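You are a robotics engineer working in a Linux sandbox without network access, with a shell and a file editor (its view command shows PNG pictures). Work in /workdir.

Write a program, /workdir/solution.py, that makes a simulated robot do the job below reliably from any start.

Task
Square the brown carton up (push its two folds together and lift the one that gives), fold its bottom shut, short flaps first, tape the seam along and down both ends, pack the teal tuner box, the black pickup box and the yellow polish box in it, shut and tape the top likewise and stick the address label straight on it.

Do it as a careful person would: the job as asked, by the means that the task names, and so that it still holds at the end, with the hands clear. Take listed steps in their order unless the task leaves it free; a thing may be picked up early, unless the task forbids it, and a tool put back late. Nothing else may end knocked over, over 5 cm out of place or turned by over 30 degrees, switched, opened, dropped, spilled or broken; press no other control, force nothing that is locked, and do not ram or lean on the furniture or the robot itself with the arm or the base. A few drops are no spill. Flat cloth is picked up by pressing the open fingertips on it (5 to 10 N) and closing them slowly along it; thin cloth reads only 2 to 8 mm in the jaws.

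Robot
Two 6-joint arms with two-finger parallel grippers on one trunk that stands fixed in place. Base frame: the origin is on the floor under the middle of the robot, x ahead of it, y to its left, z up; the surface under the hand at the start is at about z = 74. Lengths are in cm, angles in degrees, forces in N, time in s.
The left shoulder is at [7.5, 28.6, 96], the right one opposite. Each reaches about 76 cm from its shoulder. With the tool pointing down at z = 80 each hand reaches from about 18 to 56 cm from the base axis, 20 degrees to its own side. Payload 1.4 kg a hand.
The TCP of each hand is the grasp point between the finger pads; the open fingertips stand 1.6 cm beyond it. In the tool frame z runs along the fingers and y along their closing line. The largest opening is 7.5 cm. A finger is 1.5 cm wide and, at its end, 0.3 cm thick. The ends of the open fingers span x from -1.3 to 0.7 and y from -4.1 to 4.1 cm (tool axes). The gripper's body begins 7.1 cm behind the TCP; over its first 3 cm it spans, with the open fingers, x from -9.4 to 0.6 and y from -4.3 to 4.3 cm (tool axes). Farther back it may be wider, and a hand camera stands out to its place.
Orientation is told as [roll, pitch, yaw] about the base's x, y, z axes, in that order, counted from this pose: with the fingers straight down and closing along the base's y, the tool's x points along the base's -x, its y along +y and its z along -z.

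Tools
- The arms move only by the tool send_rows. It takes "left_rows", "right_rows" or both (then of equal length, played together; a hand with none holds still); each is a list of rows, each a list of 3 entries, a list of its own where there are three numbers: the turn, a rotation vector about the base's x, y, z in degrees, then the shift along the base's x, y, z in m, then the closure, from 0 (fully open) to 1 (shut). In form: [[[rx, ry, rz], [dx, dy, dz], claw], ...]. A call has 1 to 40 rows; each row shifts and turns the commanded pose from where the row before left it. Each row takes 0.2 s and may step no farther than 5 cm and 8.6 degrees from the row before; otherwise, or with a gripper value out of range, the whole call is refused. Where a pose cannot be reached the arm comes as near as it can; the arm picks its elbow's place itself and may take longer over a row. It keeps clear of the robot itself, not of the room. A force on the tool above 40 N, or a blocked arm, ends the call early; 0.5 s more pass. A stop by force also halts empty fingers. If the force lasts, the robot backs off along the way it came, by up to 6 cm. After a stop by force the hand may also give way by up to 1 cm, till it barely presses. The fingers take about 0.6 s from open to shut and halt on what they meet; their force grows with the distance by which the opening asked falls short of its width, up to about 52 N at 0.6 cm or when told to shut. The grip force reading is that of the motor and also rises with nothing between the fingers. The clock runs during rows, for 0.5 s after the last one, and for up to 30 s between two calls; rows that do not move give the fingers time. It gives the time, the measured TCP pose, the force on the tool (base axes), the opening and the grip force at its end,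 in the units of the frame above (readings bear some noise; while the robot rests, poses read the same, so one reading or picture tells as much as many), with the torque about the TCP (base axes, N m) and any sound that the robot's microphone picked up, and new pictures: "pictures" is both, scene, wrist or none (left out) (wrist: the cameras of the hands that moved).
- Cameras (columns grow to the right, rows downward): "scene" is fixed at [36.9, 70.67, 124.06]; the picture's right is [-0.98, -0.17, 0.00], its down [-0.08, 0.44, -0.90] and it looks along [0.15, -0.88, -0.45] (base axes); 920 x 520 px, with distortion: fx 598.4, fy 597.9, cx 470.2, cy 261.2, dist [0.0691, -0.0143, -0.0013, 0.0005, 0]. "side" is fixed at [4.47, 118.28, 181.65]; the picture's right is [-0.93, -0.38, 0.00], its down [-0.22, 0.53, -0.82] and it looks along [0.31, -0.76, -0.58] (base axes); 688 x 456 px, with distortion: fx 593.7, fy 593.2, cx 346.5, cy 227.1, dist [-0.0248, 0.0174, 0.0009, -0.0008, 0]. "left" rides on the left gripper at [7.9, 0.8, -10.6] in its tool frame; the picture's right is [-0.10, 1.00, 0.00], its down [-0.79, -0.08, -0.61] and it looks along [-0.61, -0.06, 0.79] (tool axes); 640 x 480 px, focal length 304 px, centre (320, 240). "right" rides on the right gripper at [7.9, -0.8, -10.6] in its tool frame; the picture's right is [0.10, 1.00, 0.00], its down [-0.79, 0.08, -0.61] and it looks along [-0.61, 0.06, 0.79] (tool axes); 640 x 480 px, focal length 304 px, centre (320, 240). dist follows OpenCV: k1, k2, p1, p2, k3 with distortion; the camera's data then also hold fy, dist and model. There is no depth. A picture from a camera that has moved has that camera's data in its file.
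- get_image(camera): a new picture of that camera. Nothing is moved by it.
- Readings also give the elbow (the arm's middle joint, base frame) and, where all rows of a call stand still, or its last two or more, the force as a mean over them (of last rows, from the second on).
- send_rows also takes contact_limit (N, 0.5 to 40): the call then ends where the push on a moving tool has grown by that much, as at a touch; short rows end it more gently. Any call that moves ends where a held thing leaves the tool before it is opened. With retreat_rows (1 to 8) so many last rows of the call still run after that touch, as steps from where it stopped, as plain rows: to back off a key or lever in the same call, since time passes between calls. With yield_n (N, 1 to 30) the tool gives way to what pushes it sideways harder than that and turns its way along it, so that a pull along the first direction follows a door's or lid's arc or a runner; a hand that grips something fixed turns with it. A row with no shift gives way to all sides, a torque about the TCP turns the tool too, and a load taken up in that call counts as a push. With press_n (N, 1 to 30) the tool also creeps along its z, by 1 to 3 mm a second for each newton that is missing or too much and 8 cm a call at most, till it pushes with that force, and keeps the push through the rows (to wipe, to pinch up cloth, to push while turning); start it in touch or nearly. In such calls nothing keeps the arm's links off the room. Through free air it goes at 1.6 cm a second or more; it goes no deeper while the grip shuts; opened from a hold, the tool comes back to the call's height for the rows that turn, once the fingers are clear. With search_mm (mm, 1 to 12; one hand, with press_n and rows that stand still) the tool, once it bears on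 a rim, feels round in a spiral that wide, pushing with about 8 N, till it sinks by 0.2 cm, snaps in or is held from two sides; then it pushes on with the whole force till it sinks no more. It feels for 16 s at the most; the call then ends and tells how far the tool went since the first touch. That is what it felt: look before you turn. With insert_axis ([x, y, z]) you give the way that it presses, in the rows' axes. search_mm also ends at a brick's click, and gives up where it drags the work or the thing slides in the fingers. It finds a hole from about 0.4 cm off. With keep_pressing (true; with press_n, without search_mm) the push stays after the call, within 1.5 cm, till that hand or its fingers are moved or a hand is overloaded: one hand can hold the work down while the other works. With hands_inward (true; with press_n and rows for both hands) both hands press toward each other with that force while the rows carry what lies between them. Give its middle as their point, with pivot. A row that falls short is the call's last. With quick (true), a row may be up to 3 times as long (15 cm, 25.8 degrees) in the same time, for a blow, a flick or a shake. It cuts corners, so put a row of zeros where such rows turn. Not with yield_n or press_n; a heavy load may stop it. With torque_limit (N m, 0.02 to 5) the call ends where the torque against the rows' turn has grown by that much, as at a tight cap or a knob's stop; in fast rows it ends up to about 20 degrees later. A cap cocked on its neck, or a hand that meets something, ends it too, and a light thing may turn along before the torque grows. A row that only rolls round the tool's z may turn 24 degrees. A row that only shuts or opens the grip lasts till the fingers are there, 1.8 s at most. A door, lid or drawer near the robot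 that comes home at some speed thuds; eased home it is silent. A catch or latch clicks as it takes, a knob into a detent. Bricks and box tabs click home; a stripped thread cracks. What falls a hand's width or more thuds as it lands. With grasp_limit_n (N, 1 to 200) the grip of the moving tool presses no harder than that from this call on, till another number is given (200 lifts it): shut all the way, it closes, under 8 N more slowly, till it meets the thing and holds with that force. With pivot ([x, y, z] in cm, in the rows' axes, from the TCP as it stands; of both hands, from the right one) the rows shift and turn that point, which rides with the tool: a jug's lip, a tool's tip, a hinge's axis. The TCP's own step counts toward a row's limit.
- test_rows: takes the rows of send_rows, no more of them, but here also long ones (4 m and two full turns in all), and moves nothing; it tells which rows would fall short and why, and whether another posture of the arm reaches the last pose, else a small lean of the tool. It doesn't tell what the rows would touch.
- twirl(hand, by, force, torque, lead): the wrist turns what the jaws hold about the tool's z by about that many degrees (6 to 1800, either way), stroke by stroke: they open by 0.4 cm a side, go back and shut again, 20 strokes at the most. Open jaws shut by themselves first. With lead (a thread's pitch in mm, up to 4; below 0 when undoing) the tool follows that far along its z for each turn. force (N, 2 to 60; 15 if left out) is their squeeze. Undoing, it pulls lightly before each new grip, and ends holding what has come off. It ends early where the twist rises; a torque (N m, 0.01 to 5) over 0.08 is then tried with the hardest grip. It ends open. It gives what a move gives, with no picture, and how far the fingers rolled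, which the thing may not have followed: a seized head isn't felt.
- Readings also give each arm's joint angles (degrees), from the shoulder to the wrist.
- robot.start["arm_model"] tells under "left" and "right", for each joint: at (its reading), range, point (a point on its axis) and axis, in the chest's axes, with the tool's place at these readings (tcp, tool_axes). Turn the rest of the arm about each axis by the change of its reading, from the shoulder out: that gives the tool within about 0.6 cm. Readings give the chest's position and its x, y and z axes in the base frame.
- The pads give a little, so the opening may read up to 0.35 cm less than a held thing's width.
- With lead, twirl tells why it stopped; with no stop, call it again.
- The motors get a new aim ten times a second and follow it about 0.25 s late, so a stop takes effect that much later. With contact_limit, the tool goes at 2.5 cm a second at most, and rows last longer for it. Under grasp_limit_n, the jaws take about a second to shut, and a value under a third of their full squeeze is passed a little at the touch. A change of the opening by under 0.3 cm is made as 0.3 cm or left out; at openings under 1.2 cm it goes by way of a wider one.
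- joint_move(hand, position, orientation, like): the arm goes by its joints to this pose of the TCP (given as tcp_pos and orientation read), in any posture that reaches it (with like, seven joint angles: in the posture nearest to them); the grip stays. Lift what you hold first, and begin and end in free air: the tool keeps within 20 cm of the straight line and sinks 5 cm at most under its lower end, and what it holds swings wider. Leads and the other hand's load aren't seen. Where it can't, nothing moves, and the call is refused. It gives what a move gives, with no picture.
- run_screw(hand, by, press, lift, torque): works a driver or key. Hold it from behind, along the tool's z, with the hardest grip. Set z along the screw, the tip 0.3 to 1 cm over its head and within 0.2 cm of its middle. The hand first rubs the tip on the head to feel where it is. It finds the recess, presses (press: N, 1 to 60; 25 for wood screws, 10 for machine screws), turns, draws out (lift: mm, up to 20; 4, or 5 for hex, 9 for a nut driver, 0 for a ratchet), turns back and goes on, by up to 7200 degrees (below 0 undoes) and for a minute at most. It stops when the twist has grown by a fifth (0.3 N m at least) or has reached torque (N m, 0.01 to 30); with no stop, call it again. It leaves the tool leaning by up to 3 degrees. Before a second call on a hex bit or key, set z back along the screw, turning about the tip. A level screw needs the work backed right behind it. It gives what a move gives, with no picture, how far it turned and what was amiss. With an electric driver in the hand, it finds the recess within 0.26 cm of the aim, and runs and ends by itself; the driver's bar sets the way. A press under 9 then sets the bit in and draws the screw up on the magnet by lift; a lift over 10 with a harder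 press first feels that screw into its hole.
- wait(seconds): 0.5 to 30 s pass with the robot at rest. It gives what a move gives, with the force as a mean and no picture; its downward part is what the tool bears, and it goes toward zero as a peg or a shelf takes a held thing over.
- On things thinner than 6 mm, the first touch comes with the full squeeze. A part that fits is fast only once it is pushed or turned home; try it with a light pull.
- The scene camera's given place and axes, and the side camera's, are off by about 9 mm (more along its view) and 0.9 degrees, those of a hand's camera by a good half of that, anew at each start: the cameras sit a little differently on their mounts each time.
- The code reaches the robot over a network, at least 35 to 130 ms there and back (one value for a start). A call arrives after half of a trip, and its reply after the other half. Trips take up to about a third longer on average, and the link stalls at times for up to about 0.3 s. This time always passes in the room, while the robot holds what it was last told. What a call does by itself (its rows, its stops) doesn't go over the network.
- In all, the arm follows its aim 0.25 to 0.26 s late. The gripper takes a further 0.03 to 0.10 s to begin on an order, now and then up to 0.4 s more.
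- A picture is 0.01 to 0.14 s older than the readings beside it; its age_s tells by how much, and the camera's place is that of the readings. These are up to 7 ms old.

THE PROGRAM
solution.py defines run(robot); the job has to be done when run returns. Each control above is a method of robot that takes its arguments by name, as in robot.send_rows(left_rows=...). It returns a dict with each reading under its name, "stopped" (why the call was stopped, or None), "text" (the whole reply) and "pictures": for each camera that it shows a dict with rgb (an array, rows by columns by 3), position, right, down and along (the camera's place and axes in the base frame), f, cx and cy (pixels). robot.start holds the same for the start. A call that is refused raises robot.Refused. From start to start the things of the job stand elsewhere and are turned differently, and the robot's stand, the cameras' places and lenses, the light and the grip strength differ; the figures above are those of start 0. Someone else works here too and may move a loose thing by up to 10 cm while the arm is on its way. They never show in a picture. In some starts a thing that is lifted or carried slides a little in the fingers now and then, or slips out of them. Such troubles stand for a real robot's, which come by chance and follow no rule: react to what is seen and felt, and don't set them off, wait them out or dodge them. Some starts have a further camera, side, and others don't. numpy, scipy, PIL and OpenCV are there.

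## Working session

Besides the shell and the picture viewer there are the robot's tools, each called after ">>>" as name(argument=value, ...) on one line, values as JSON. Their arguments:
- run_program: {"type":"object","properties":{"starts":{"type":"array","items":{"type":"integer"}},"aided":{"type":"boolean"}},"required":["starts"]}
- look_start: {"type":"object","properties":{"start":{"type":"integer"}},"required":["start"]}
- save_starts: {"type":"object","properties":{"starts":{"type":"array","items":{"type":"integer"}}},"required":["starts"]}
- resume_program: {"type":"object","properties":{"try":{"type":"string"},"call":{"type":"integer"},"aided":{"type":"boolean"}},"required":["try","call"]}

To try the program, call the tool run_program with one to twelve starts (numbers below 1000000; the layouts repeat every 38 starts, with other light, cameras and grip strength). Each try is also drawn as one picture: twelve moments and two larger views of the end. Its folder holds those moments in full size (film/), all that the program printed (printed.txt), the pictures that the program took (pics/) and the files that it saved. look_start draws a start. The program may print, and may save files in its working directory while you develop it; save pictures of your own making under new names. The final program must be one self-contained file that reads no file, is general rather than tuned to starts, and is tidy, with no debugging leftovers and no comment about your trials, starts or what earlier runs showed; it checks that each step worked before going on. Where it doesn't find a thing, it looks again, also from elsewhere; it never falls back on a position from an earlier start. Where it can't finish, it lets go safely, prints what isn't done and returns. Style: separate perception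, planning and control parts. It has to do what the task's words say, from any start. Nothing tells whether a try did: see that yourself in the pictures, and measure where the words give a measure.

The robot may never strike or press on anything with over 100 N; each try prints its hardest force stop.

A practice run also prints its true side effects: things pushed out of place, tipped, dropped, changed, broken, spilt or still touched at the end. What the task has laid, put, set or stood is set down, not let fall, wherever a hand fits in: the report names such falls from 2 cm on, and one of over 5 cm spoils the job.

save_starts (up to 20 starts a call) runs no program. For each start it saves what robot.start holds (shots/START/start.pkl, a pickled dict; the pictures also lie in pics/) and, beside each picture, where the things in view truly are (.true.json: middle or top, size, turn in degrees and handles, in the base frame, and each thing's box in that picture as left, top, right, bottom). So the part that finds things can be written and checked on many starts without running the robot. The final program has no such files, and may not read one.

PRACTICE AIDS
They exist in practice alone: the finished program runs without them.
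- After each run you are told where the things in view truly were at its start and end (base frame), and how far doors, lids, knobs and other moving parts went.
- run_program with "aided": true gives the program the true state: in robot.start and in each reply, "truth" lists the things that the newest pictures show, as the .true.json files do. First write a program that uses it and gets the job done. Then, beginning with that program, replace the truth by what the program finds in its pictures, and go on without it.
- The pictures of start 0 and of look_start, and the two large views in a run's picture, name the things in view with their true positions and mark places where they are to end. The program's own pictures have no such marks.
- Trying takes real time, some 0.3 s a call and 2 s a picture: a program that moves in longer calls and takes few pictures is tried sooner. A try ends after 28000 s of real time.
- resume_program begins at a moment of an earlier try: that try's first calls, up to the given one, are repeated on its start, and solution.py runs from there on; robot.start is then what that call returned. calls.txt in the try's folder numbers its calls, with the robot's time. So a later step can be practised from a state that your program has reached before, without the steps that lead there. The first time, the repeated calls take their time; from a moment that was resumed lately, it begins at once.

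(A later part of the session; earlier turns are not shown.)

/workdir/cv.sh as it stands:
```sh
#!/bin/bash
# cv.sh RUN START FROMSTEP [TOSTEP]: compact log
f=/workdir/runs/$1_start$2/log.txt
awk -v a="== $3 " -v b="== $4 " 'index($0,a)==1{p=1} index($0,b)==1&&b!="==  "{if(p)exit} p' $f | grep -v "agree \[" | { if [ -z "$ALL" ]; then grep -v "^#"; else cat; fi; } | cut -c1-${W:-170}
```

>>> run_program(starts=[47,72,59,75,66,43,56,50], aided=true)

```text
start 47: the program ran to its end; ended at 535 s after 272 calls; force stops 2, the hardest at 45 N; side effects: post tuners is still touched; picture: runs/090_start47/film.png
truly, at the start (base frame, cm): brown carton middle [40.3, -1.3, 74.2], turned -98.0 degrees; teal tuner box middle [37.2, -44.7, 76.0], turned -99.0 degrees; brown carton inside top [35.9, -0.8, 82.3], turned -98.0 degrees; black pickup box middle [27.2, -35.0, 75.7], turned -87.0 degrees; yellow polish box middle [52.9, -37.2, 75.7], turned -84.0 degrees; address label middle [60.6, -37.1, 81.5], turned -86.0 degrees; brown carton left bottom flap middle [32.0, 2.8, 74.8], turned to 0.0 degrees (shut 90.0, open 0.0); brown carton front bottom flap middle [31.2, -0.1, 74.2], turned to 0.0 degrees (shut 90.0, open 0.0); brown carton left wall middle [40.7, 1.6, 74.8], turned to 2.0 degrees (shut 90.0, open 0.0); brown carton back bottom flap middle [29.1, -16.0, 75.1], turned to 0.0 degrees (shut 90.0, open 0.0); brown carton right bottom flap middle [29.1, -19.0, 74.5], turned to -0.0 degrees (shut 90.0, open 0.0); brown carton back wall middle [38.2, -17.2, 75.1], turned to 178.0 degrees (shut 90.0, open 0.0); brown carton left top flap middle [49.4, 0.5, 74.8], turned to 0.0 degrees (shut 90.0, open 0.0); brown carton right wall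 middle [37.8, -20.2, 74.5], turned to 2.0 degrees (shut 90.0, open 0.0); brown carton front top flap middle [49.3, -2.6, 74.2], turned to 0.0 degrees (shut 90.0, open 0.0); brown carton back top flap middle [47.2, -18.4, 75.1], turned to 0.0 degrees (shut 90.0, open 0.0)
truly, at the end (base frame, cm): brown carton middle [47.9, -35.5, 79.2], turned -102.0 degrees; teal tuner box middle [32.0, -32.9, 102.6], turned -3.0 degrees; brown carton inside top [39.9, -33.8, 74.8], turned -102.0 degrees; black pickup box middle [27.2, -35.0, 75.7], turned -88.0 degrees; yellow polish box middle [55.5, -41.4, 75.7], turned -78.0 degrees; address label middle [60.6, -37.1, 81.5], turned -86.0 degrees; brown carton back top flap middle [33.1, -32.3, 88.2], turned to 18.6 degrees (shut 90.0, open 0.0); brown carton right top flap middle [37.6, -44.8, 88.0], turned to -1.2 degrees (shut 90.0, open 0.0); brown carton left top flap middle [42.2, -22.8, 88.0], turned to -1.1 degrees (shut 90.0, open 0.0); brown carton front top flap middle [49.0, -35.7, 88.2], turned to -15.6 degrees (shut 90.0, open 0.0); brown carton back wall middle [31.9, -32.1, 79.2], turned to 89.9 degrees (shut 90.0, open 0.0); brown carton right wall middle [37.6, -44.7, 79.2], turned to 90.1 degrees (shut 90.0, open 0.0); brown carton left wall middle [42.2, -22.8, 79.2], turned to 90.1 degrees (shut 90.0, open 0.0); red tape gun middle [34.3, 21.4, 76.9], turned 38.0 degrees; brown carton back bottom flap middle [35.9, -32.9, 74.2], turned to 90.0 degrees (shut 90.0, open 0.0); grey bar magnet middle [32.5, 38.5, 74.4], turned -90.0 degrees
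truly, parts that move: brown carton left bottom flap turns from 90 (shut) to 0 (open) degrees: 0 at the start, 0 to 94 on the way, 89.8 at the end; brown carton front bottom flap turns from 90 (shut) to 0 (open) degrees: 0 at the start, -1.5 to 90.3 on the way, 90.1 at the end; brown carton left wall turns from 90 (shut) to 0 (open) degrees: 2 at the start, 2 to 135.1 on the way, 90.1 at the end; brown carton back bottom flap turns from 90 (shut) to 0 (open) degrees: 0 at the start, -2.1 to 90.3 on the way, 90 at the end; brown carton right bottom flap turns from 90 (shut) to 0 (open) degrees: -0 at the start, -0 to 103.9 on the way, 89.8 at the end; brown carton back wall turns from 90 (shut) to 0 (open) degrees: 178 at the start, 45 to 178 on the way, 89.9 at the end; brown carton left top flap turns from 90 (shut) to 0 (open) degrees: 0 at the start, -4.9 to 4.4 on the way, -1.1 at the end; brown carton right wall turns from 90 (shut) to 0 (open) degrees: 2 at the start, 2 to 135.1 on the way, 90.1 at the end
trouble in pack the carton is not as it should be

start 72: the program ran to its end; ended at 546 s after 289 calls; force stops 2, the hardest at 52 N; side effects: post carton right is still touched; post pickup is still touched; picture: runs/090_start72/film.png
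truly, at the start (base frame, cm): brown carton middle [26.9, 7.9, 74.2], turned -87.0 degrees; teal tuner box middle [42.7, -26.6, 76.0], turned 110.0 degrees; brown carton inside top [22.5, 7.7, 82.3], turned -87.0 degrees; black pickup box middle [25.4, -27.1, 75.7], turned -125.0 degrees; yellow polish box middle [40.9, -37.7, 75.7], turned -159.0 degrees; address label middle [53.8, -33.0, 81.5], turned -87.0 degrees; brown carton back wall middle [27.7, -8.0, 75.1], turned to 178.0 degrees (shut 90.0, open 0.0); brown carton left wall middle [26.8, 10.9, 74.8], turned to 2.0 degrees (shut 90.0, open 0.0); brown carton front bottom flap middle [17.8, 7.5, 74.2], turned to 0.0 degrees (shut 90.0, open 0.0); brown carton front top flap middle [36.1, 8.4, 74.2], turned to 0.0 degrees (shut 90.0, open 0.0); brown carton left bottom flap middle [18.1, 10.5, 74.8], turned to 0.0 degrees (shut 90.0, open 0.0); brown carton left top flap middle [35.5, 11.4, 74.8], turned to 0.0 degrees (shut 90.0, open 0.0); brown carton back bottom flap middle [18.6, -8.5, 75.1], turned to 0.0 degrees (shut 90.0, open 0.0); brown carton back top flap middle [36.8, -7.6, 75.1], turned to 0.0 degrees (shut 90.0, open 0.0); brown carton right wall middle [27.9, -11.1, 74.5], turned to 2.0 degrees (shut 90.0, open 0.0); brown carton right bottom flap middle [19.1, -11.5, 74.5], turned to -0.0 degrees (shut 90.0, open 0.0)
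truly, at the end (base frame, cm): brown carton middle [34.1, -31.6, 79.3], turned -148.0 degrees; teal tuner box middle [30.4, -20.9, 76.7], turned 32.0 degrees; brown carton inside top [29.8, -24.6, 74.8], turned -148.0 degrees; black pickup box middle [27.7, -31.7, 104.2], turned -178.0 degrees; yellow polish box middle [40.9, -37.7, 75.7], turned -159.0 degrees; address label middle [53.8, -33.0, 81.5], turned -87.0 degrees; brown carton front top flap middle [34.1, -31.6, 88.4], turned to -1.4 degrees (shut 90.0, open 0.0); brown carton right top flap middle [20.2, -30.5, 88.0], turned to -1.0 degrees (shut 90.0, open 0.0); brown carton back top flap middle [25.5, -17.6, 88.4], turned to -0.1 degrees (shut 90.0, open 0.0); brown carton left top flap middle [39.2, -18.7, 88.0], turned to 1.0 degrees (shut 90.0, open 0.0); red tape gun middle [32.2, 26.8, 76.9], turned 53.0 degrees; brown carton back wall middle [25.6, -17.6, 79.2], turned to 89.6 degrees (shut 90.0, open 0.0); brown carton left wall middle [39.3, -18.7, 79.3], turned to 90.4 degrees (shut 90.0, open 0.0); brown carton right bottom flap middle [23.8, -28.4, 74.6], turned to 89.7 degrees (shut 90.0, open 0.0); brown carton front bottom flap middle [31.9, -28.1, 74.2], turned to 89.9 degrees (shut 90.0, open 0.0); brown carton back bottom flap middle [27.7, -21.1, 74.2], turned to 89.9 degrees (shut 90.0, open 0.0)
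truly, parts that move: brown carton back wall turns from 90 (shut) to 0 (open) degrees: 178 at the start, 45 to 178 on the way, 89.6 at the end; brown carton left wall turns from 90 (shut) to 0 (open) degrees: 2 at the start, 2 to 135.1 on the way, 90.4 at the end; brown carton front bottom flap turns from 90 (shut) to 0 (open) degrees: 0 at the start, -1.5 to 90.3 on the way, 89.9 at the end; brown carton front top flap turns from 90 (shut) to 0 (open) degrees: 0 at the start, -1.4 to 4.7 on the way, -1.4 at the end; brown carton left bottom flap turns from 90 (shut) to 0 (open) degrees: 0 at the start, 0 to 93.9 on the way, 89.7 at the end; brown carton left top flap turns from 90 (shut) to 0 (open) degrees: 0 at the start, 0 to 3.8 on the way, 1 at the end; brown carton back bottom flap turns from 90 (shut) to 0 (open) degrees: 0 at the start, -2.1 to 90.3 on the way, 89.9 at the end; brown carton back top flap turns from 90 (shut) to 0 (open) degrees: 0 at the start, -2.7 to 1.4 on the way, -0.1 at the end
trouble in pack the carton is not as it should be

start 59: the program ran to its end; ended at 567 s after 297 calls; force stops 0; side effects: none; picture: runs/090_start59/film.png
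truly, at the start (base frame, cm): brown carton middle [28.2, 2.7, 74.2], turned -83.0 degrees; teal tuner box middle [36.8, -33.7, 76.0], turned 84.0 degrees; brown carton inside top [23.8, 2.2, 82.3], turned -83.0 degrees; black pickup box middle [22.4, -34.4, 75.7], turned -83.0 degrees; yellow polish box middle [44.6, -28.1, 75.7], turned -83.0 degrees; address label middle [56.3, -40.8, 81.5], turned -64.0 degrees; brown carton left wall middle [27.8, 5.7, 74.8], turned to 2.0 degrees (shut 90.0, open 0.0); brown carton front bottom flap middle [19.2, 1.6, 74.2], turned to 0.0 degrees (shut 90.0, open 0.0); brown carton left bottom flap middle [19.2, 4.6, 74.8], turned to 0.0 degrees (shut 90.0, open 0.0); brown carton back wall middle [30.3, -13.1, 75.1], turned to 178.0 degrees (shut 90.0, open 0.0); brown carton left top flap middle [36.5, 6.8, 74.8], turned to 0.0 degrees (shut 90.0, open 0.0); brown carton front top flap middle [37.3, 3.9, 74.2], turned to 0.0 degrees (shut 90.0, open 0.0); brown carton back bottom flap middle [21.2, -14.3, 75.1], turned to 0.0 degrees (shut 90.0, open 0.0); brown carton back top flap middle [39.3, -12.0, 75.1], turned to 0.0 degrees (shut 90.0, open 0.0); brown carton right wall middle [30.7, -16.1, 74.5], turned to 2.0 degrees (shut 90.0, open 0.0); brown carton right bottom flap middle [22.0, -17.2, 74.5], turned to -0.0 degrees (shut 90.0, open 0.0)
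truly, at the end (base frame, cm): brown carton middle [44.2, -2.3, 79.2], turned -142.0 degrees; teal tuner box middle [39.3, 8.5, 76.7], turned 36.0 degrees; brown carton inside top [39.2, 4.1, 74.8], turned -142.0 degrees; black pickup box middle [22.4, -34.4, 75.7], turned -83.0 degrees; yellow polish box middle [44.6, -28.1, 75.7], turned -83.0 degrees; address label middle [56.3, -40.8, 81.5], turned -64.0 degrees; brown carton back top flap middle [34.3, 10.7, 88.4], turned to -0.7 degrees (shut 90.0, open 0.0); red tape gun middle [34.5, 25.9, 77.2], turned 37.0 degrees; grey bar magnet middle [32.5, 38.5, 74.4], turned -90.0 degrees; grey bar magnet middle [27.5, 38.5, 74.4], turned -90.0 degrees; wound coil middle [39.0, 38.0, 74.7], turned -90.0 degrees; brown carton left top flap middle [48.1, 11.1, 88.0], turned to 0.0 degrees (shut 90.0, open 0.0); brown carton back wall middle [34.3, 10.7, 79.2], turned to 89.3 degrees (shut 90.0, open 0.0); wound coil middle [45.0, 38.0, 74.7], turned -90.0 degrees; brown carton right top flap middle [30.4, -2.7, 88.0], turned to 0.1 degrees (shut 90.0, open 0.0); brown carton front top flap middle [44.1, -2.3, 88.4], turned to 1.2 degrees (shut 90.0, open 0.0)
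truly, parts that move: brown carton left wall turns from 90 (shut) to 0 (open) degrees: 2 at the start, 2 to 135.1 on the way, 90.7 at the end; brown carton front bottom flap turns from 90 (shut) to 0 (open) degrees: 0 at the start, -1.5 to 90.3 on the way, 90.1 at the end; brown carton left bottom flap turns from 90 (shut) to 0 (open) degrees: 0 at the start, 0 to 93.9 on the way, 89.8 at the end; brown carton back wall turns from 90 (shut) to 0 (open) degrees: 178 at the start, 45 to 178 on the way, 89.3 at the end; brown carton left top flap turns from 90 (shut) to 0 (open) degrees: 0 at the start, 0 to 0 on the way, 0 at the end; brown carton front top flap turns from 90 (shut) to 0 (open) degrees: 0 at the start, 0 to 4.9 on the way, 1.2 at the end; brown carton back bottom flap turns from 90 (shut) to 0 (open) degrees: 0 at the start, -2.1 to 90.3 on the way, 90.1 at the end; brown carton back top flap turns from 90 (shut) to 0 (open) degrees: 0 at the start, -2.6 to 1.2 on the way, -0.7 at the end
trouble in pack the hand has no room to take the black pickup box

start 75: the program ran to its end; ended at 907 s after 434 calls; force stops 0; side effects: none; picture: runs/090_start75/film.png
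truly, at the start (base frame, cm): brown carton middle [54.2, 9.7, 74.2], turned -106.0 degrees; teal tuner box middle [55.5, -23.2, 76.0], turned -33.0 degrees; brown carton inside top [50.0, 10.9, 82.3], turned -106.0 degrees; black pickup box middle [39.7, -23.9, 75.7], turned -97.0 degrees; yellow polish box middle [50.5, -35.3, 75.7], turned 58.0 degrees; address label middle [69.8, -29.6, 81.5], turned -82.0 degrees; brown carton right bottom flap middle [40.7, -6.2, 74.5], turned to -0.0 degrees (shut 90.0, open 0.0); brown carton right wall middle [49.1, -8.6, 74.5], turned to 2.0 degrees (shut 90.0, open 0.0); brown carton back bottom flap middle [41.2, -3.2, 75.1], turned to 0.0 degrees (shut 90.0, open 0.0); brown carton back wall middle [50.0, -5.7, 75.1], turned to 178.0 degrees (shut 90.0, open 0.0); brown carton front bottom flap middle [45.5, 12.2, 74.2], turned to 0.0 degrees (shut 90.0, open 0.0); brown carton left bottom flap middle [46.6, 15.0, 74.8], turned to 0.0 degrees (shut 90.0, open 0.0); brown carton back top flap middle [58.8, -8.1, 75.1], turned to 0.0 degrees (shut 90.0, open 0.0); brown carton left wall middle [55.1, 12.6, 74.8], turned to 2.0 degrees (shut 90.0, open 0.0); label feeder middle [72.4, -29.3, 77.7], turned -82.0 degrees; red tape gun middle [51.1, 32.0, 76.9], turned -2.0 degrees
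truly, at the end (base frame, cm): brown carton middle [47.7, -5.5, 79.2], turned -140.0 degrees; teal tuner box middle [41.2, 6.2, 76.7], turned 40.0 degrees; brown carton inside top [42.4, 0.7, 74.8], turned -140.0 degrees; black pickup box middle [46.8, -0.3, 76.4], turned -141.0 degrees; yellow polish box middle [45.0, -3.0, 79.7], turned 39.0 degrees; address label middle [40.1, 3.2, 84.5], turned -51.0 degrees; brown carton back top flap middle [39.9, 4.0, 84.3], turned to 90.1 degrees (shut 90.0, open 0.0); brown carton right top flap middle [37.1, -3.8, 83.9], turned to 89.9 degrees (shut 90.0, open 0.0); brown carton back wall middle [37.3, 7.1, 79.2], turned to 89.5 degrees (shut 90.0, open 0.0); red tape gun middle [50.9, 31.8, 76.9], turned -3.0 degrees; brown carton right wall middle [33.9, -6.4, 79.2], turned to 90.5 degrees (shut 90.0, open 0.0); grey bar magnet middle [42.5, 48.5, 74.4], turned -90.0 degrees; brown carton left top flap middle [47.9, 5.4, 83.9], turned to 89.9 degrees (shut 90.0, open 0.0); grey bar magnet middle [47.5, 48.5, 74.4], turned -90.0 degrees; brown carton front top flap middle [45.1, -2.4, 84.3], turned to 90.2 degrees (shut 90.0, open 0.0); brown carton left wall middle [51.1, 8.0, 79.2], turned to 90.5 degrees (shut 90.0, open 0.0)
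truly, parts that move: brown carton right bottom flap turns from 90 (shut) to 0 (open) degrees: -0 at the start, -0 to 103.9 on the way, 89.7 at the end; brown carton right wall turns from 90 (shut) to 0 (open) degrees: 2 at the start, 2 to 135.1 on the way, 90.5 at the end; brown carton back bottom flap turns from 90 (shut) to 0 (open) degrees: 0 at the start, -2.2 to 90.3 on the way, 90 at the end; brown carton back wall turns from 90 (shut) to 0 (open) degrees: 178 at the start, 45 to 178 on the way, 89.5 at the end; brown carton front bottom flap turns from 90 (shut) to 0 (open) degrees: 0 at the start, -1.5 to 90.3 on the way, 90 at the end; brown carton left bottom flap turns from 90 (shut) to 0 (open) degrees: 0 at the start, 0 to 94.2 on the way, 89.7 at the end; brown carton back top flap turns from 90 (shut) to 0 (open) degrees: 0 at the start, -3.3 to 90.3 on the way, 90.1 at the end; brown carton left wall turns from 90 (shut) to 0 (open) degrees: 2 at the start, 2 to 135.1 on the way, 90.5 at the end
all done

start 66: the program ran to its end; ended at 819 s after 412 calls; force stops 0; side effects: none; picture: runs/090_start66/film.png
truly, at the start (base frame, cm): brown carton middle [37.8, 4.4, 74.2], turned -93.0 degrees; teal tuner box middle [34.7, -40.7, 76.0], turned 163.0 degrees; brown carton inside top [33.4, 4.6, 82.3], turned -93.0 degrees; black pickup box middle [31.8, -28.9, 75.7], turned -92.0 degrees; yellow polish box middle [45.7, -31.6, 75.7], turned -86.0 degrees; address label middle [55.2, -32.6, 81.5], turned -88.0 degrees; brown carton front bottom flap middle [28.7, 4.9, 74.2], turned to 0.0 degrees (shut 90.0, open 0.0); brown carton left bottom flap middle [29.3, 7.9, 74.8], turned to 0.0 degrees (shut 90.0, open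 0.0); brown carton left wall middle [38.0, 7.4, 74.8], turned to 2.0 degrees (shut 90.0, open 0.0); brown carton back bottom flap middle [27.8, -11.1, 75.1], turned to 0.0 degrees (shut 90.0, open 0.0); brown carton back wall middle [37.0, -11.6, 75.1], turned to 178.0 degrees (shut 90.0, open 0.0); brown carton right bottom flap middle [28.1, -14.1, 74.5], turned to -0.0 degrees (shut 90.0, open 0.0); brown carton right wall middle [36.8, -14.6, 74.5], turned to 2.0 degrees (shut 90.0, open 0.0); brown carton left top flap middle [46.7, 6.9, 74.8], turned to 0.0 degrees (shut 90.0, open 0.0); brown carton front top flap middle [47.0, 3.9, 74.2], turned to 0.0 degrees (shut 90.0, open 0.0); brown carton back top flap middle [46.1, -12.1, 75.1], turned to 0.0 degrees (shut 90.0, open 0.0)
truly, at the end (base frame, cm): brown carton middle [45.4, 0.5, 79.2], turned -141.0 degrees; teal tuner box middle [39.0, 12.3, 76.7], turned -141.0 degrees; brown carton inside top [40.3, 6.9, 74.8], turned -141.0 degrees; black pickup box middle [44.9, 5.3, 76.4], turned -141.0 degrees; yellow polish box middle [45.8, 5.8, 80.0], turned 41.0 degrees; address label middle [55.2, -32.6, 81.5], turned -88.0 degrees; red tape gun middle [32.7, 25.4, 76.9], turned 39.0 degrees; brown carton back top flap middle [37.6, 10.1, 84.3], turned to 90.0 degrees (shut 90.0, open 0.0); brown carton back wall middle [35.1, 13.3, 79.2], turned to 90.4 degrees (shut 90.0, open 0.0); grey bar magnet middle [32.5, 43.5, 74.4], turned -90.0 degrees; grey bar magnet middle [27.5, 43.5, 74.4], turned -90.0 degrees; wound coil middle [39.0, 43.0, 74.7], turned -90.0 degrees; brown carton left top flap middle [45.8, 11.3, 83.9], turned to 90.0 degrees (shut 90.0, open 0.0); wound coil middle [45.0, 43.0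, 74.7], turned -90.0 degrees; brown carton right top flap middle [34.7, 2.5, 83.9], turned to 90.0 degrees (shut 90.0, open 0.0); brown carton left wall middle [49.0, 13.9, 79.2], turned to 89.6 degrees (shut 90.0, open 0.0)
truly, parts that move: brown carton front bottom flap turns from 90 (shut) to 0 (open) degrees: 0 at the start, -1.5 to 90.3 on the way, 90 at the end; brown carton left bottom flap turns from 90 (shut) to 0 (open) degrees: 0 at the start, 0 to 93.6 on the way, 89.7 at the end; brown carton left wall turns from 90 (shut) to 0 (open) degrees: 2 at the start, 2 to 135.1 on the way, 89.6 at the end; brown carton back bottom flap turns from 90 (shut) to 0 (open) degrees: 0 at the start, -2.2 to 90.3 on the way, 90 at the end; brown carton back wall turns from 90 (shut) to 0 (open) degrees: 178 at the start, 45 to 178 on the way, 90.4 at the end; brown carton right bottom flap turns from 90 (shut) to 0 (open) degrees: -0 at the start, -0 to 98.9 on the way, 89.7 at the end; brown carton right wall turns from 90 (shut) to 0 (open) degrees: 2 at the start, 2 to 135.1 on the way, 89.6 at the end; brown carton left top flap turns from 90 (shut) to 0 (open) degrees: 0 at the start, 0 to 92.7 on the way, 90 at the end
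trouble in tape2 the flaps do not go down

start 43: the program ran to its end; ended at 758 s after 358 calls; force stops 0; side effects: none; picture: runs/090_start43/film.png
truly, at the start (base frame, cm): brown carton middle [39.5, 6.4, 74.2], turned -96.0 degrees; teal tuner box middle [51.8, -32.3, 76.0], turned 102.0 degrees; brown carton inside top [35.1, 6.9, 82.3], turned -96.0 degrees; black pickup box middle [36.3, -28.4, 75.7], turned -53.0 degrees; yellow polish box middle [36.8, -40.1, 75.7], turned -12.0 degrees; address label middle [61.2, -36.8, 81.5], turned -90.0 degrees; brown carton front bottom flap middle [30.4, 7.4, 74.2], turned to 0.0 degrees (shut 90.0, open 0.0); brown carton back bottom flap middle [28.8, -8.5, 75.1], turned to 0.0 degrees (shut 90.0, open 0.0); brown carton left bottom flap middle [31.1, 10.3, 74.8], turned to 0.0 degrees (shut 90.0, open 0.0); brown carton right bottom flap middle [28.9, -11.6, 74.5], turned to -0.0 degrees (shut 90.0, open 0.0); brown carton left wall middle [39.8, 9.4, 74.8], turned to 2.0 degrees (shut 90.0, open 0.0); brown carton back wall middle [37.9, -9.5, 75.1], turned to 178.0 degrees (shut 90.0, open 0.0); brown carton right wall middle [37.6, -12.5, 74.5], turned to 2.0 degrees (shut 90.0, open 0.0); brown carton front top flap middle [48.6, 5.5, 74.2], turned to 0.0 degrees (shut 90.0, open 0.0); brown carton left top flap middle [48.5, 8.5, 74.8], turned to 0.0 degrees (shut 90.0, open 0.0); brown carton back top flap middle [47.0, -10.4, 75.1], turned to 0.0 degrees (shut 90.0, open 0.0)
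truly, at the end (base frame, cm): brown carton middle [47.7, -6.1, 79.2], turned -142.0 degrees; teal tuner box middle [40.3, 4.9, 76.7], turned 37.0 degrees; brown carton inside top [42.6, 0.3, 74.8], turned -142.0 degrees; black pickup box middle [46.8, -0.9, 76.4], turned 38.0 degrees; yellow polish box middle [47.3, -1.7, 79.9], turned 40.0 degrees; address label middle [40.6, 2.7, 84.5], turned -53.0 degrees; red tape gun middle [42.3, 28.6, 76.9], turned -3.0 degrees; grey bar magnet middle [32.5, 43.5, 74.4], turned -90.0 degrees; grey bar magnet middle [37.5, 43.5, 74.4], turned -90.0 degrees; wound coil middle [44.0, 43.0, 74.7], turned -90.0 degrees; brown carton right top flap middle [37.0, -4.1, 83.9], turned to 89.9 degrees (shut 90.0, open 0.0); brown carton back top flap middle [40.0, 3.5, 84.3], turned to 90.2 degrees (shut 90.0, open 0.0); brown carton right wall middle [33.8, -6.7, 79.2], turned to 90.0 degrees (shut 90.0, open 0.0); brown carton back wall middle [37.5, 6.7, 79.2], turned to 90.0 degrees (shut 90.0, open 0.0); wound coil middle [50.0, 43.0, 74.7], turned -90.0 degrees; brown carton left top flap middle [48.2, 4.7, 83.9], turned to 89.9 degrees (shut 90.0, open 0.0)
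truly, parts that move: brown carton front bottom flap turns from 90 (shut) to 0 (open) degrees: 0 at the start, -1.5 to 90.3 on the way, 90 at the end; brown carton back bottom flap turns from 90 (shut) to 0 (open) degrees: 0 at the start, -2.1 to 90.3 on the way, 90 at the end; brown carton left bottom flap turns from 90 (shut) to 0 (open) degrees: 0 at the start, 0 to 92.7 on the way, 89.7 at the end; brown carton right bottom flap turns from 90 (shut) to 0 (open) degrees: -0 at the start, -0 to 100.1 on the way, 89.7 at the end; brown carton left wall turns from 90 (shut) to 0 (open) degrees: 2 at the start, 2 to 135.1 on the way, 90 at the end; brown carton back wall turns from 90 (shut) to 0 (open) degrees: 178 at the start, 45 to 178 on the way, 90 at the end; brown carton right wall turns from 90 (shut) to 0 (open) degrees: 2 at the start, 2 to 135.1 on the way, 90 at the end; brown carton front top flap turns from 90 (shut) to 0 (open) degrees: 0 at the start, -1.7 to 90.3 on the way, 90.2 at the end
all done

start 56: the program ran to its end; ended at 468 s after 238 calls; force stops 4, the hardest at 51 N; side effects: post gun is still touched; picture: runs/090_start56/film.png
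truly, at the start (base frame, cm): brown carton middle [43.9, 8.7, 74.2], turned -72.0 degrees; teal tuner box middle [43.2, -27.0, 76.0], turned -94.0 degrees; brown carton inside top [39.7, 7.3, 82.3], turned -72.0 degrees; black pickup box middle [35.0, -25.7, 75.7], turned -84.0 degrees; yellow polish box middle [54.4, -28.3, 75.7], turned -88.0 degrees; address label middle [63.6, -29.9, 81.5], turned -65.0 degrees; brown carton left bottom flap middle [34.6, 8.8, 74.8], turned to 0.0 degrees (shut 90.0, open 0.0); brown carton front bottom flap middle [35.2, 5.8, 74.2], turned to 0.0 degrees (shut 90.0, open 0.0); brown carton back bottom flap middle [40.2, -9.3, 75.1], turned to 0.0 degrees (shut 90.0, open 0.0); brown carton left wall middle [42.9, 11.6, 74.8], turned to 2.0 degrees (shut 90.0, open 0.0); brown carton back wall middle [48.9, -6.5, 75.1], turned to 178.0 degrees (shut 90.0, open 0.0); brown carton left top flap middle [51.2, 14.3, 74.8], turned to 0.0 degrees (shut 90.0, open 0.0); brown carton front top flap middle [52.6, 11.6, 74.2], turned to 0.0 degrees (shut 90.0, open 0.0); brown carton back top flap middle [57.6, -3.6, 75.1], turned to 0.0 degrees (shut 90.0, open 0.0); label feeder middle [65.9, -28.8, 77.7], turned -65.0 degrees
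truly, at the end (base frame, cm): brown carton middle [38.6, 5.6, 87.1], turned -160.0 degrees; teal tuner box middle [43.2, -27.0, 76.0], turned -94.0 degrees; brown carton inside top [41.4, -2.1, 91.6], turned -160.0 degrees; black pickup box middle [35.0, -25.7, 75.7], turned -84.0 degrees; yellow polish box middle [54.4, -28.3, 75.7], turned -88.0 degrees; address label middle [63.6, -29.9, 81.5], turned -65.0 degrees; red tape gun middle [34.2, 26.7, 84.9], turned 54.0 degrees; brown carton front top flap middle [38.6, 5.5, 78.0], turned to 0.9 degrees (shut 90.0, open 0.0); brown carton front bottom flap middle [40.0, 1.8, 92.2], turned to 89.8 degrees (shut 90.0, open 0.0); brown carton right bottom flap middle [34.8, -4.5, 91.8], turned to 89.7 degrees (shut 90.0, open 0.0); brown carton left bottom flap middle [48.2, 0.4, 91.8], turned to 89.7 degrees (shut 90.0, open 0.0); brown carton right wall middle [31.0, -6.0, 87.1], turned to 90.5 degrees (shut 90.0, open 0.0); brown carton left wall middle [52.0, 1.9, 87.1], turned to 90.5 degrees (shut 90.0, open 0.0); brown carton right top flap middle [31.0, -5.9, 78.4], turned to 0.0 degrees (shut 90.0, open 0.0); brown carton left top flap middle [51.9, 1.8, 78.4], turned to 1.3 degrees (shut 90.0, open 0.0); brown carton back bottom flap middle [43.0, -5.9, 92.2], turned to 89.8 degrees (shut 90.0, open 0.0)
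truly, parts that move: brown carton left bottom flap turns from 90 (shut) to 0 (open) degrees: 0 at the start, 0 to 92.6 on the way, 89.7 at the end; brown carton front bottom flap turns from 90 (shut) to 0 (open) degrees: 0 at the start, -1.5 to 90.3 on the way, 89.8 at the end; brown carton back bottom flap turns from 90 (shut) to 0 (open) degrees: 0 at the start, -2.1 to 90.3 on the way, 89.8 at the end; brown carton left wall turns from 90 (shut) to 0 (open) degrees: 2 at the start, 2 to 135.1 on the way, 90.5 at the end; brown carton back wall turns from 90 (shut) to 0 (open) degrees: 178 at the start, 45 to 178 on the way, 89.5 at the end; brown carton left top flap turns from 90 (shut) to 0 (open) degrees: 0 at the start, 0 to 4.4 on the way, 1.3 at the end; brown carton front top flap turns from 90 (shut) to 0 (open) degrees: 0 at the start, 0 to 5.4 on the way, 0.9 at the end; brown carton back top flap turns from 90 (shut) to 0 (open) degrees: 0 at the start, -2.7 to 1.2 on the way, 1.1 at the end
trouble in tape the hands have no room to take the carton

start 50: the program ran to its end; ended at 802 s after 388 calls; force stops 1, the hardest at 44 N; side effects: black pickup box was let fall 5 cm into its place; picture: runs/090_start50/film.png
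truly, at the start (base frame, cm): brown carton middle [45.4, -0.2, 74.2], turned -87.0 degrees; teal tuner box middle [57.8, -46.6, 76.0], turned -178.0 degrees; brown carton inside top [40.9, -0.4, 82.3], turned -87.0 degrees; black pickup box middle [42.4, -40.5, 75.7], turned 118.0 degrees; yellow polish box middle [58.1, -34.6, 75.7], turned -145.0 degrees; address label middle [69.9, -43.3, 81.5], turned -78.0 degrees; brown carton left bottom flap middle [36.5, 2.4, 74.8], turned to 0.0 degrees (shut 90.0, open 0.0); brown carton front bottom flap middle [36.3, -0.6, 74.2], turned to 0.0 degrees (shut 90.0, open 0.0); brown carton right bottom flap middle [37.5, -19.6, 74.5], turned to -0.0 degrees (shut 90.0, open 0.0); brown carton left wall middle [45.2, 2.8, 74.8], turned to 2.0 degrees (shut 90.0, open 0.0); brown carton back bottom flap middle [37.0, -16.6, 75.1], turned to 0.0 degrees (shut 90.0, open 0.0); brown carton right wall middle [46.3, -19.2, 74.5], turned to 2.0 degrees (shut 90.0, open 0.0); brown carton back wall middle [46.1, -16.2, 75.1], turned to 178.0 degrees (shut 90.0, open 0.0); brown carton left top flap middle [54.0, 3.2, 74.8], turned to 0.0 degrees (shut 90.0, open 0.0); brown carton front top flap middle [54.5, 0.2, 74.2], turned to 0.0 degrees (shut 90.0, open 0.0); brown carton back top flap middle [55.2, -15.7, 75.1], turned to 0.0 degrees (shut 90.0, open 0.0)
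truly, at the end (base frame, cm): brown carton middle [48.6, -7.2, 79.2], turned -144.0 degrees; teal tuner box middle [43.8, 3.2, 76.7], turned -145.0 degrees; brown carton inside top [43.8, -0.6, 74.8], turned -144.0 degrees; black pickup box middle [44.0, -31.4, 75.7], turned 122.0 degrees; yellow polish box middle [47.5, -1.9, 76.4], turned -143.0 degrees; address label middle [41.6, 2.0, 84.5], turned -53.0 degrees; grey bar magnet middle [42.5, 38.5, 74.4], turned -90.0 degrees; brown carton right top flap middle [38.0, -4.8, 83.9], turned to 89.9 degrees (shut 90.0, open 0.0); grey bar magnet middle [47.5, 38.5, 74.4], turned -90.0 degrees; brown carton right wall middle [34.7, -7.2, 79.2], turned to 89.6 degrees (shut 90.0, open 0.0); brown carton back wall middle [38.9, 5.9, 79.2], turned to 90.4 degrees (shut 90.0, open 0.0); brown carton back top flap middle [41.3, 2.7, 84.3], turned to 90.1 degrees (shut 90.0, open 0.0); red tape gun middle [52.3, 21.6, 76.9], turned 3.0 degrees; brown carton front top flap middle [46.2, -3.9, 84.3], turned to 90.2 degrees (shut 90.0, open 0.0); wound coil middle [54.0, 38.0, 74.7], turned -90.0 degrees; brown carton left top flap middle [49.5, 3.6, 83.9], turned to 89.9 degrees (shut 90.0, open 0.0)
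truly, parts that move: brown carton left bottom flap turns from 90 (shut) to 0 (open) degrees: 0 at the start, 0 to 94 on the way, 89.7 at the end; brown carton front bottom flap turns from 90 (shut) to 0 (open) degrees: 0 at the start, -1.5 to 90.3 on the way, 90 at the end; brown carton right bottom flap turns from 90 (shut) to 0 (open) degrees: -0 at the start, -0 to 103.2 on the way, 89.9 at the end; brown carton left wall turns from 90 (shut) to 0 (open) degrees: 2 at the start, 2 to 135.1 on the way, 89.6 at the end; brown carton back bottom flap turns from 90 (shut) to 0 (open) degrees: 0 at the start, -2.1 to 90.3 on the way, 90 at the end; brown carton right wall turns from 90 (shut) to 0 (open) degrees: 2 at the start, 2 to 135.1 on the way, 89.6 at the end; brown carton back wall turns from 90 (shut) to 0 (open) degrees: 178 at the start, 45 to 178 on the way, 90.4 at the end; brown carton left top flap turns from 90 (shut) to 0 (open) degrees: 0 at the start, 0 to 94 on the way, 89.9 at the end
all done
```

```bash
cd /workdir; ALL=1 W=190 ./cv.sh 090 47 pack | head -50; echo; ALL=1 W=190 ./cv.sh 090 72 pack | head -60
```

```text
== pack from call 198 cpu 40
#199 t407 l [ 30.8  32.1 102.7] F1 g0.0 w 90.1 
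#200 t414 r [ 37.3 -45.6  80.5] F2 g7.16 w 90.1 
   note teal tuner box [ 37.4 -45. ] 81 err [-0.  -0.2] -0.0
   note teal tuner box [ 37.4 -44.8] 82 err [-0.  0.] 0.7
#202 t416 r [ 37.3 -45.5  75.7] F2 g7.16 w 90.1 
#203 t417 r [ 37.2 -45.6  75.5] F3 g7.16 w 90.1 
#204 t419 r [ 37.4 -45.7  75.6] F0 g5.48 w 90.1 
#205 t420 r [ 37.2 -45.7  82.3] F5 g5.48 w 90.1 
#206 t423 r [ 47.6 -46.2  90.8] F1 g2.29 w 90.1 stopped in row 4 (right hand): the held thing left the tool; the commanded pose is now the measured one stopped in row 4 (right hand): the hel
#207 t424 r [ 47.6 -46.2  90.9] F1 g0.44 w 90.1 
#208 t426 r [ 46.5 -44.2  98.5] F3 g0.0 w 90.1 
#209 t428 r [ 37.2 -45.7  82.5] F4 g0.0 w 90.1 
#210 t430 r [ 37.2 -45.7  75.6] F2 g0.0 w 90.1 
#211 t431 r [ 37.1 -45.5  75.5] F3 g7.18 w 90.1 
#212 t433 r [ 37.1 -45.5  80.5] F2 g7.18 w 90.1 
   note teal tuner box [ 37.4 -44.8] 82 err [-6.7  1.6] -0.3
#214 t436 r [ 29.7 -41.3  91.5] F2 g7.18 w 90.1 
#216 t437 r [ 34.2 -36.7  91.3] F3 g7.18 w 90.1 
   note teal tuner box [ 44.3 -46.5] 82 err [ 0.2 -0.1] 0.0
#218 t440 l [37.   8.2 98.9] F4 g0.0 w 90.1 
#220 t443 r [ 37.8 -12.   96.9] F3 g7.18 w 90.1 
   SEEN [43.3 -0.7 79.3] 40.4 shear 0 [3 0 0 0] agree 0.17 views 2 cpu 0.83
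   TRUE [43.6 -0.8 79.2] 40.0 up 0 wall 90.1 B [90, 90, 90, 90] T [1, 0, 1, 0]
#222 t451 r [ 44.2 -45.9  80.6] F2 g7.18 w 90.1 
   note teal tuner box [ 44.3 -46.5] 83 err [ 0.3 -0.1] 0.9
   note teal tuner box [ 44.3 -46.5] 82 err [ 0.2 -0.1] 0.0
#224 t453 r [ 44.3 -45.9  75.7] F1 g7.18 w 90.1 
#225 t454 r [ 44.2 -45.8  75.5] F4 g7.18 w 90.1 
#226 t455 r [ 44.4 -45.9  75.5] F5 g5.48 w 90.1 
#227 t457 r [ 44.2 -45.8  82.3] F4 g5.48 w 90.1 
#228 t462 r [41.3 -0.5 95.3] F6 g5.48 w 90.1 
#229 t465 r [37.6 -2.  79.1] F31 g5.48 w 90.1 
#230 t466 r [35.8 -3.8 78.9] F8 g5.48 w 90.1 stopped in row 1 (right hand): the force on the tool passed its limit at 42 N (the readings are from after the stop); the commanded pose is now t
#231 t467 r [35.9 -3.7 78.9] F8 g5.48 w 90.1 
#232 t469 r [37.4 -3.3 86.4] F4 g5.48 w 90.1 
#233 t474 r [ 43.6 -41.6  82. ] F12 g5.48 w 90.1 
#234 t476 r [ 42.3 -40.4  78.3] F10 g5.48 w 90.1 stopped in row 7 (right hand): the force on the tool passed its limit at 45 N (the readings are from after the stop); the commanded pose is n
!  MISHAP the right arm was stopped ['pack:2790', 'pack:2584', 'recover:2642', 'move:1909', 'play:1893']
   TRUE [ 42.7 -39.4  79.2] 63.0 up 0 wall 90.1 B [90, 90, 90, 90] T [-5, -1, -25, 45]
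#236 t477 l [37.2  8.  99.2] F6 g0.0 w 90.1 
#237 t478 l [ 37.    8.8 103.2] F6 g0.0 w 90.1 
#238 t479 r [ 42.3 -40.4  78.3] F10 g5.48 w 90.1 
#239 t481 r [ 44.1 -40.3  85.5] F5 g5.48 w 90.1 
#240 t484 r [ 31.8 -33.  102.1] F3 g5.48 w 90.1 
#241 t486 l [ 30.8  31.9 102.7] F3 g0.0 w 90.1 
#242 t489 l [37.2  8.4 99. ] F3 g0.0 w 90.1 
#244 t491 r [ 37.6 -10.1  97.4] F2 g5.48 w 90.1 
   SEEN [47.2  0.3 79.3] 39.4 shear 0 [ 3  3  9 30] agree -0.01 views 2 cpu 0.8
   TRUE [ 40.1 -33.9  79.2] 78.0 up 0 wall 90.1 B [90, 90, 90, 90] T [-1, -1, -16, 19]

== pack from call 224 cpu 43
#225 t438 l [ 30.5  31.9 102.6] F3 g3.96 w 90.4 
#226 t442 r [ 42.3 -25.7  80.6] F3 g7.2 w 90.4 
   note teal tuner box [ 42.8 -26.6] 110 err [0.  0.1] 0.1
   note teal tuner box [ 42.8 -26.7] 111 err [-0. -0.] 0.7
#228 t444 r [ 42.4 -25.6  75.6] F2 g7.2 w 90.4 
#229 t445 r [ 42.4 -25.8  75.5] F2 g7.2 w 90.4 
#230 t446 r [ 42.4 -26.   75.5] F5 g7.2 w 90.4 
#231 t448 r [ 42.4 -26.   75.4] F0 g5.48 w 90.4 
#232 t449 r [ 42.5 -26.   82.3] F5 g5.48 w 90.4 
#233 t454 r [42.   1.2 96.1] F6 g5.48 w 90.4 
#234 t457 r [42.4  3.2 78.6] F1 g5.48 w 90.4 
#235 t458 r [42.   3.3 76.8] F5 g5.5 w 90.4 
#236 t460 r [42.1  3.3 76.9] F1 g6.68 w 90.4 
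#237 t464 r [42.2  1.3 96.1] F4 g6.4 w 90.4 
   in carton teal tuner box [ 2.5  3.  -2.6] 3
#238 t469 r [ 27.5 -25.7  80.2] F2 g7.2 w 90.4 
   note black pickup box [ 25.5 -27.2] 54 err [-0.  -0.1] -1.0
   note black pickup box [ 25.5 -27.2] 55 err [0. 0.] -0.4
#240 t471 r [ 26.7 -25.   75.4] F2 g7.2 w 90.4 
#241 t472 r [ 26.7 -25.1  75.2] F2 g7.2 w 90.4 
#242 t473 r [ 26.8 -25.1  75.2] F3 g5.38 w 90.4 
#243 t475 r [ 26.7 -25.1  82.2] F5 g5.28 w 90.4 
#244 t479 r [44.1 -0.1 95.6] F7 g5.28 w 90.4 
#245 t482 r [45.6 -0.6 79.5] F26 g5.26 w 90.4 
#246 t483 r [45.6 -0.8 78.9] F33 g5.26 w 90.4 
#247 t484 r [45.7 -0.5 79.5] F15 g5.26 w 90.4 stopped in row 1 (right hand): the force on the tool passed its limit at 40 N (the readings are from after the stop); the commanded pose is now 
#248 t485 r [45.7 -0.6 79.5] F15 g5.26 w 90.4 
#249 t487 r [43.6 -1.1 86.1] F4 g5.26 w 90.4 
#250 t490 r [ 27.5 -25.8  81.4] F10 g5.06 w 90.4 
#251 t491 r [ 27.8 -26.2  80.9] F13 g4.98 w 90.4 stopped in row 3 (right hand): the force on the tool passed its limit at 52 N (the readings are from after the stop); the commanded pose is n
!  MISHAP the right arm was stopped ['pack:2790', 'pack:2584', 'recover:2642', 'move:1909', 'play:1893']
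   TRUE [ 29.9 -24.4  79.2] 33.0 up 0 wall 90.4 B [90, 90, 90, 90] T [1, -2, -1, 0]
#253 t492 l [ 30.1  31.6 102.5] F1 g3.96 w 90.4 
#254 t493 l [ 29.3  31.6 106.3] F4 g3.96 w 90.4 
#255 t494 r [ 27.8 -26.2  81.1] F6 g4.98 w 90.4 
#256 t496 r [ 27.4 -26.9  89. ] F4 g4.98 w 90.4 
#257 t498 r [ 30.1 -31.6 102.5] F4 g4.98 w 90.4 
#258 t500 l [ 30.6  31.7 102.5] F1 g3.96 w 90.4 
#259 t502 l [35.   7.7 97.1] F2 g3.96 w 90.4 
#261 t504 r [ 35.6 -10.8  97.8] F0 g4.98 w 90.4 
   SEEN [43.   1.2 79.3] 38.6 shear 0 [ 0 15  0  0] agree -0.05 views 2 cpu 0.7
   TRUE [ 29.9 -24.7  79.2] 32.0 up 0 wall 90.4 B [90, 90, 90, 90] T [1, -1, -1, 0]
#263 t508 l [ 26.7   2.6 102. ] F4 g3.96 w 90.4 
#265 t510 r [ 26.7  -6.  102.4] F4 g4.98 w 90.4 
   SEEN [ 37.8 -20.1  79.3] 30.2 shear 0 [ 6 -6 -3  0] agree -0.01 views 4 cpu 2.44
   TRUE [ 29.9 -24.7  79.2] 32.0 up 0 wall 90.4 B [90, 90, 90, 90] T [1, -1, -1, 0]
!  MISHAP the carton is not as it should be ['pack:2787', 'standing:2148', 'inspect:2132']
   TRUE [ 29.9 -24.7  79.2] 32.0 up 0 wall 90.4 B [90, 90, 90, 90] T [1, -1, -1, 0]
#268 t514 l [ 26.4   2.4 101.9] F1 g3.96 w 90.4 
#269 t516 l [ 24.    4.2 109. ] F1 g3.96 w 90.4 
#270 t516 r [ 26.1  -5.7 102.4] F2 g4.98 w 90.4 
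#271 t518 r [ 25.3  -6.3 106.1] F5 g4.98 w 90.4 
#272 t520 r [ 30.3 -31.7 102.6] F5 g4.98 w 90.4 
#273 t523 l [ 30.7  31.6 102.5] F3 g3.96 w 90.4 
#274 t526 l [35.2  7.7 97.2] F3 g3.96 w 90.4 
#276 t528 r [ 35.7 -10.9  97.4] F3 g4.98 w 90.4 
   SEEN [43.  -3.4 79.3] 40.6 shear 0 [ 0 -6  0 24] agree -0.06 views 2 cpu 0.76
   TRUE [ 29.9 -24.7  79.3] 32.0 up 0 wall 90.4 B [90, 90, 90, 90] T [1, -1, -1, 0]
#278 t531 l [ 26.8   2.6 102. ] F4 g3.96 w 90.4 
```

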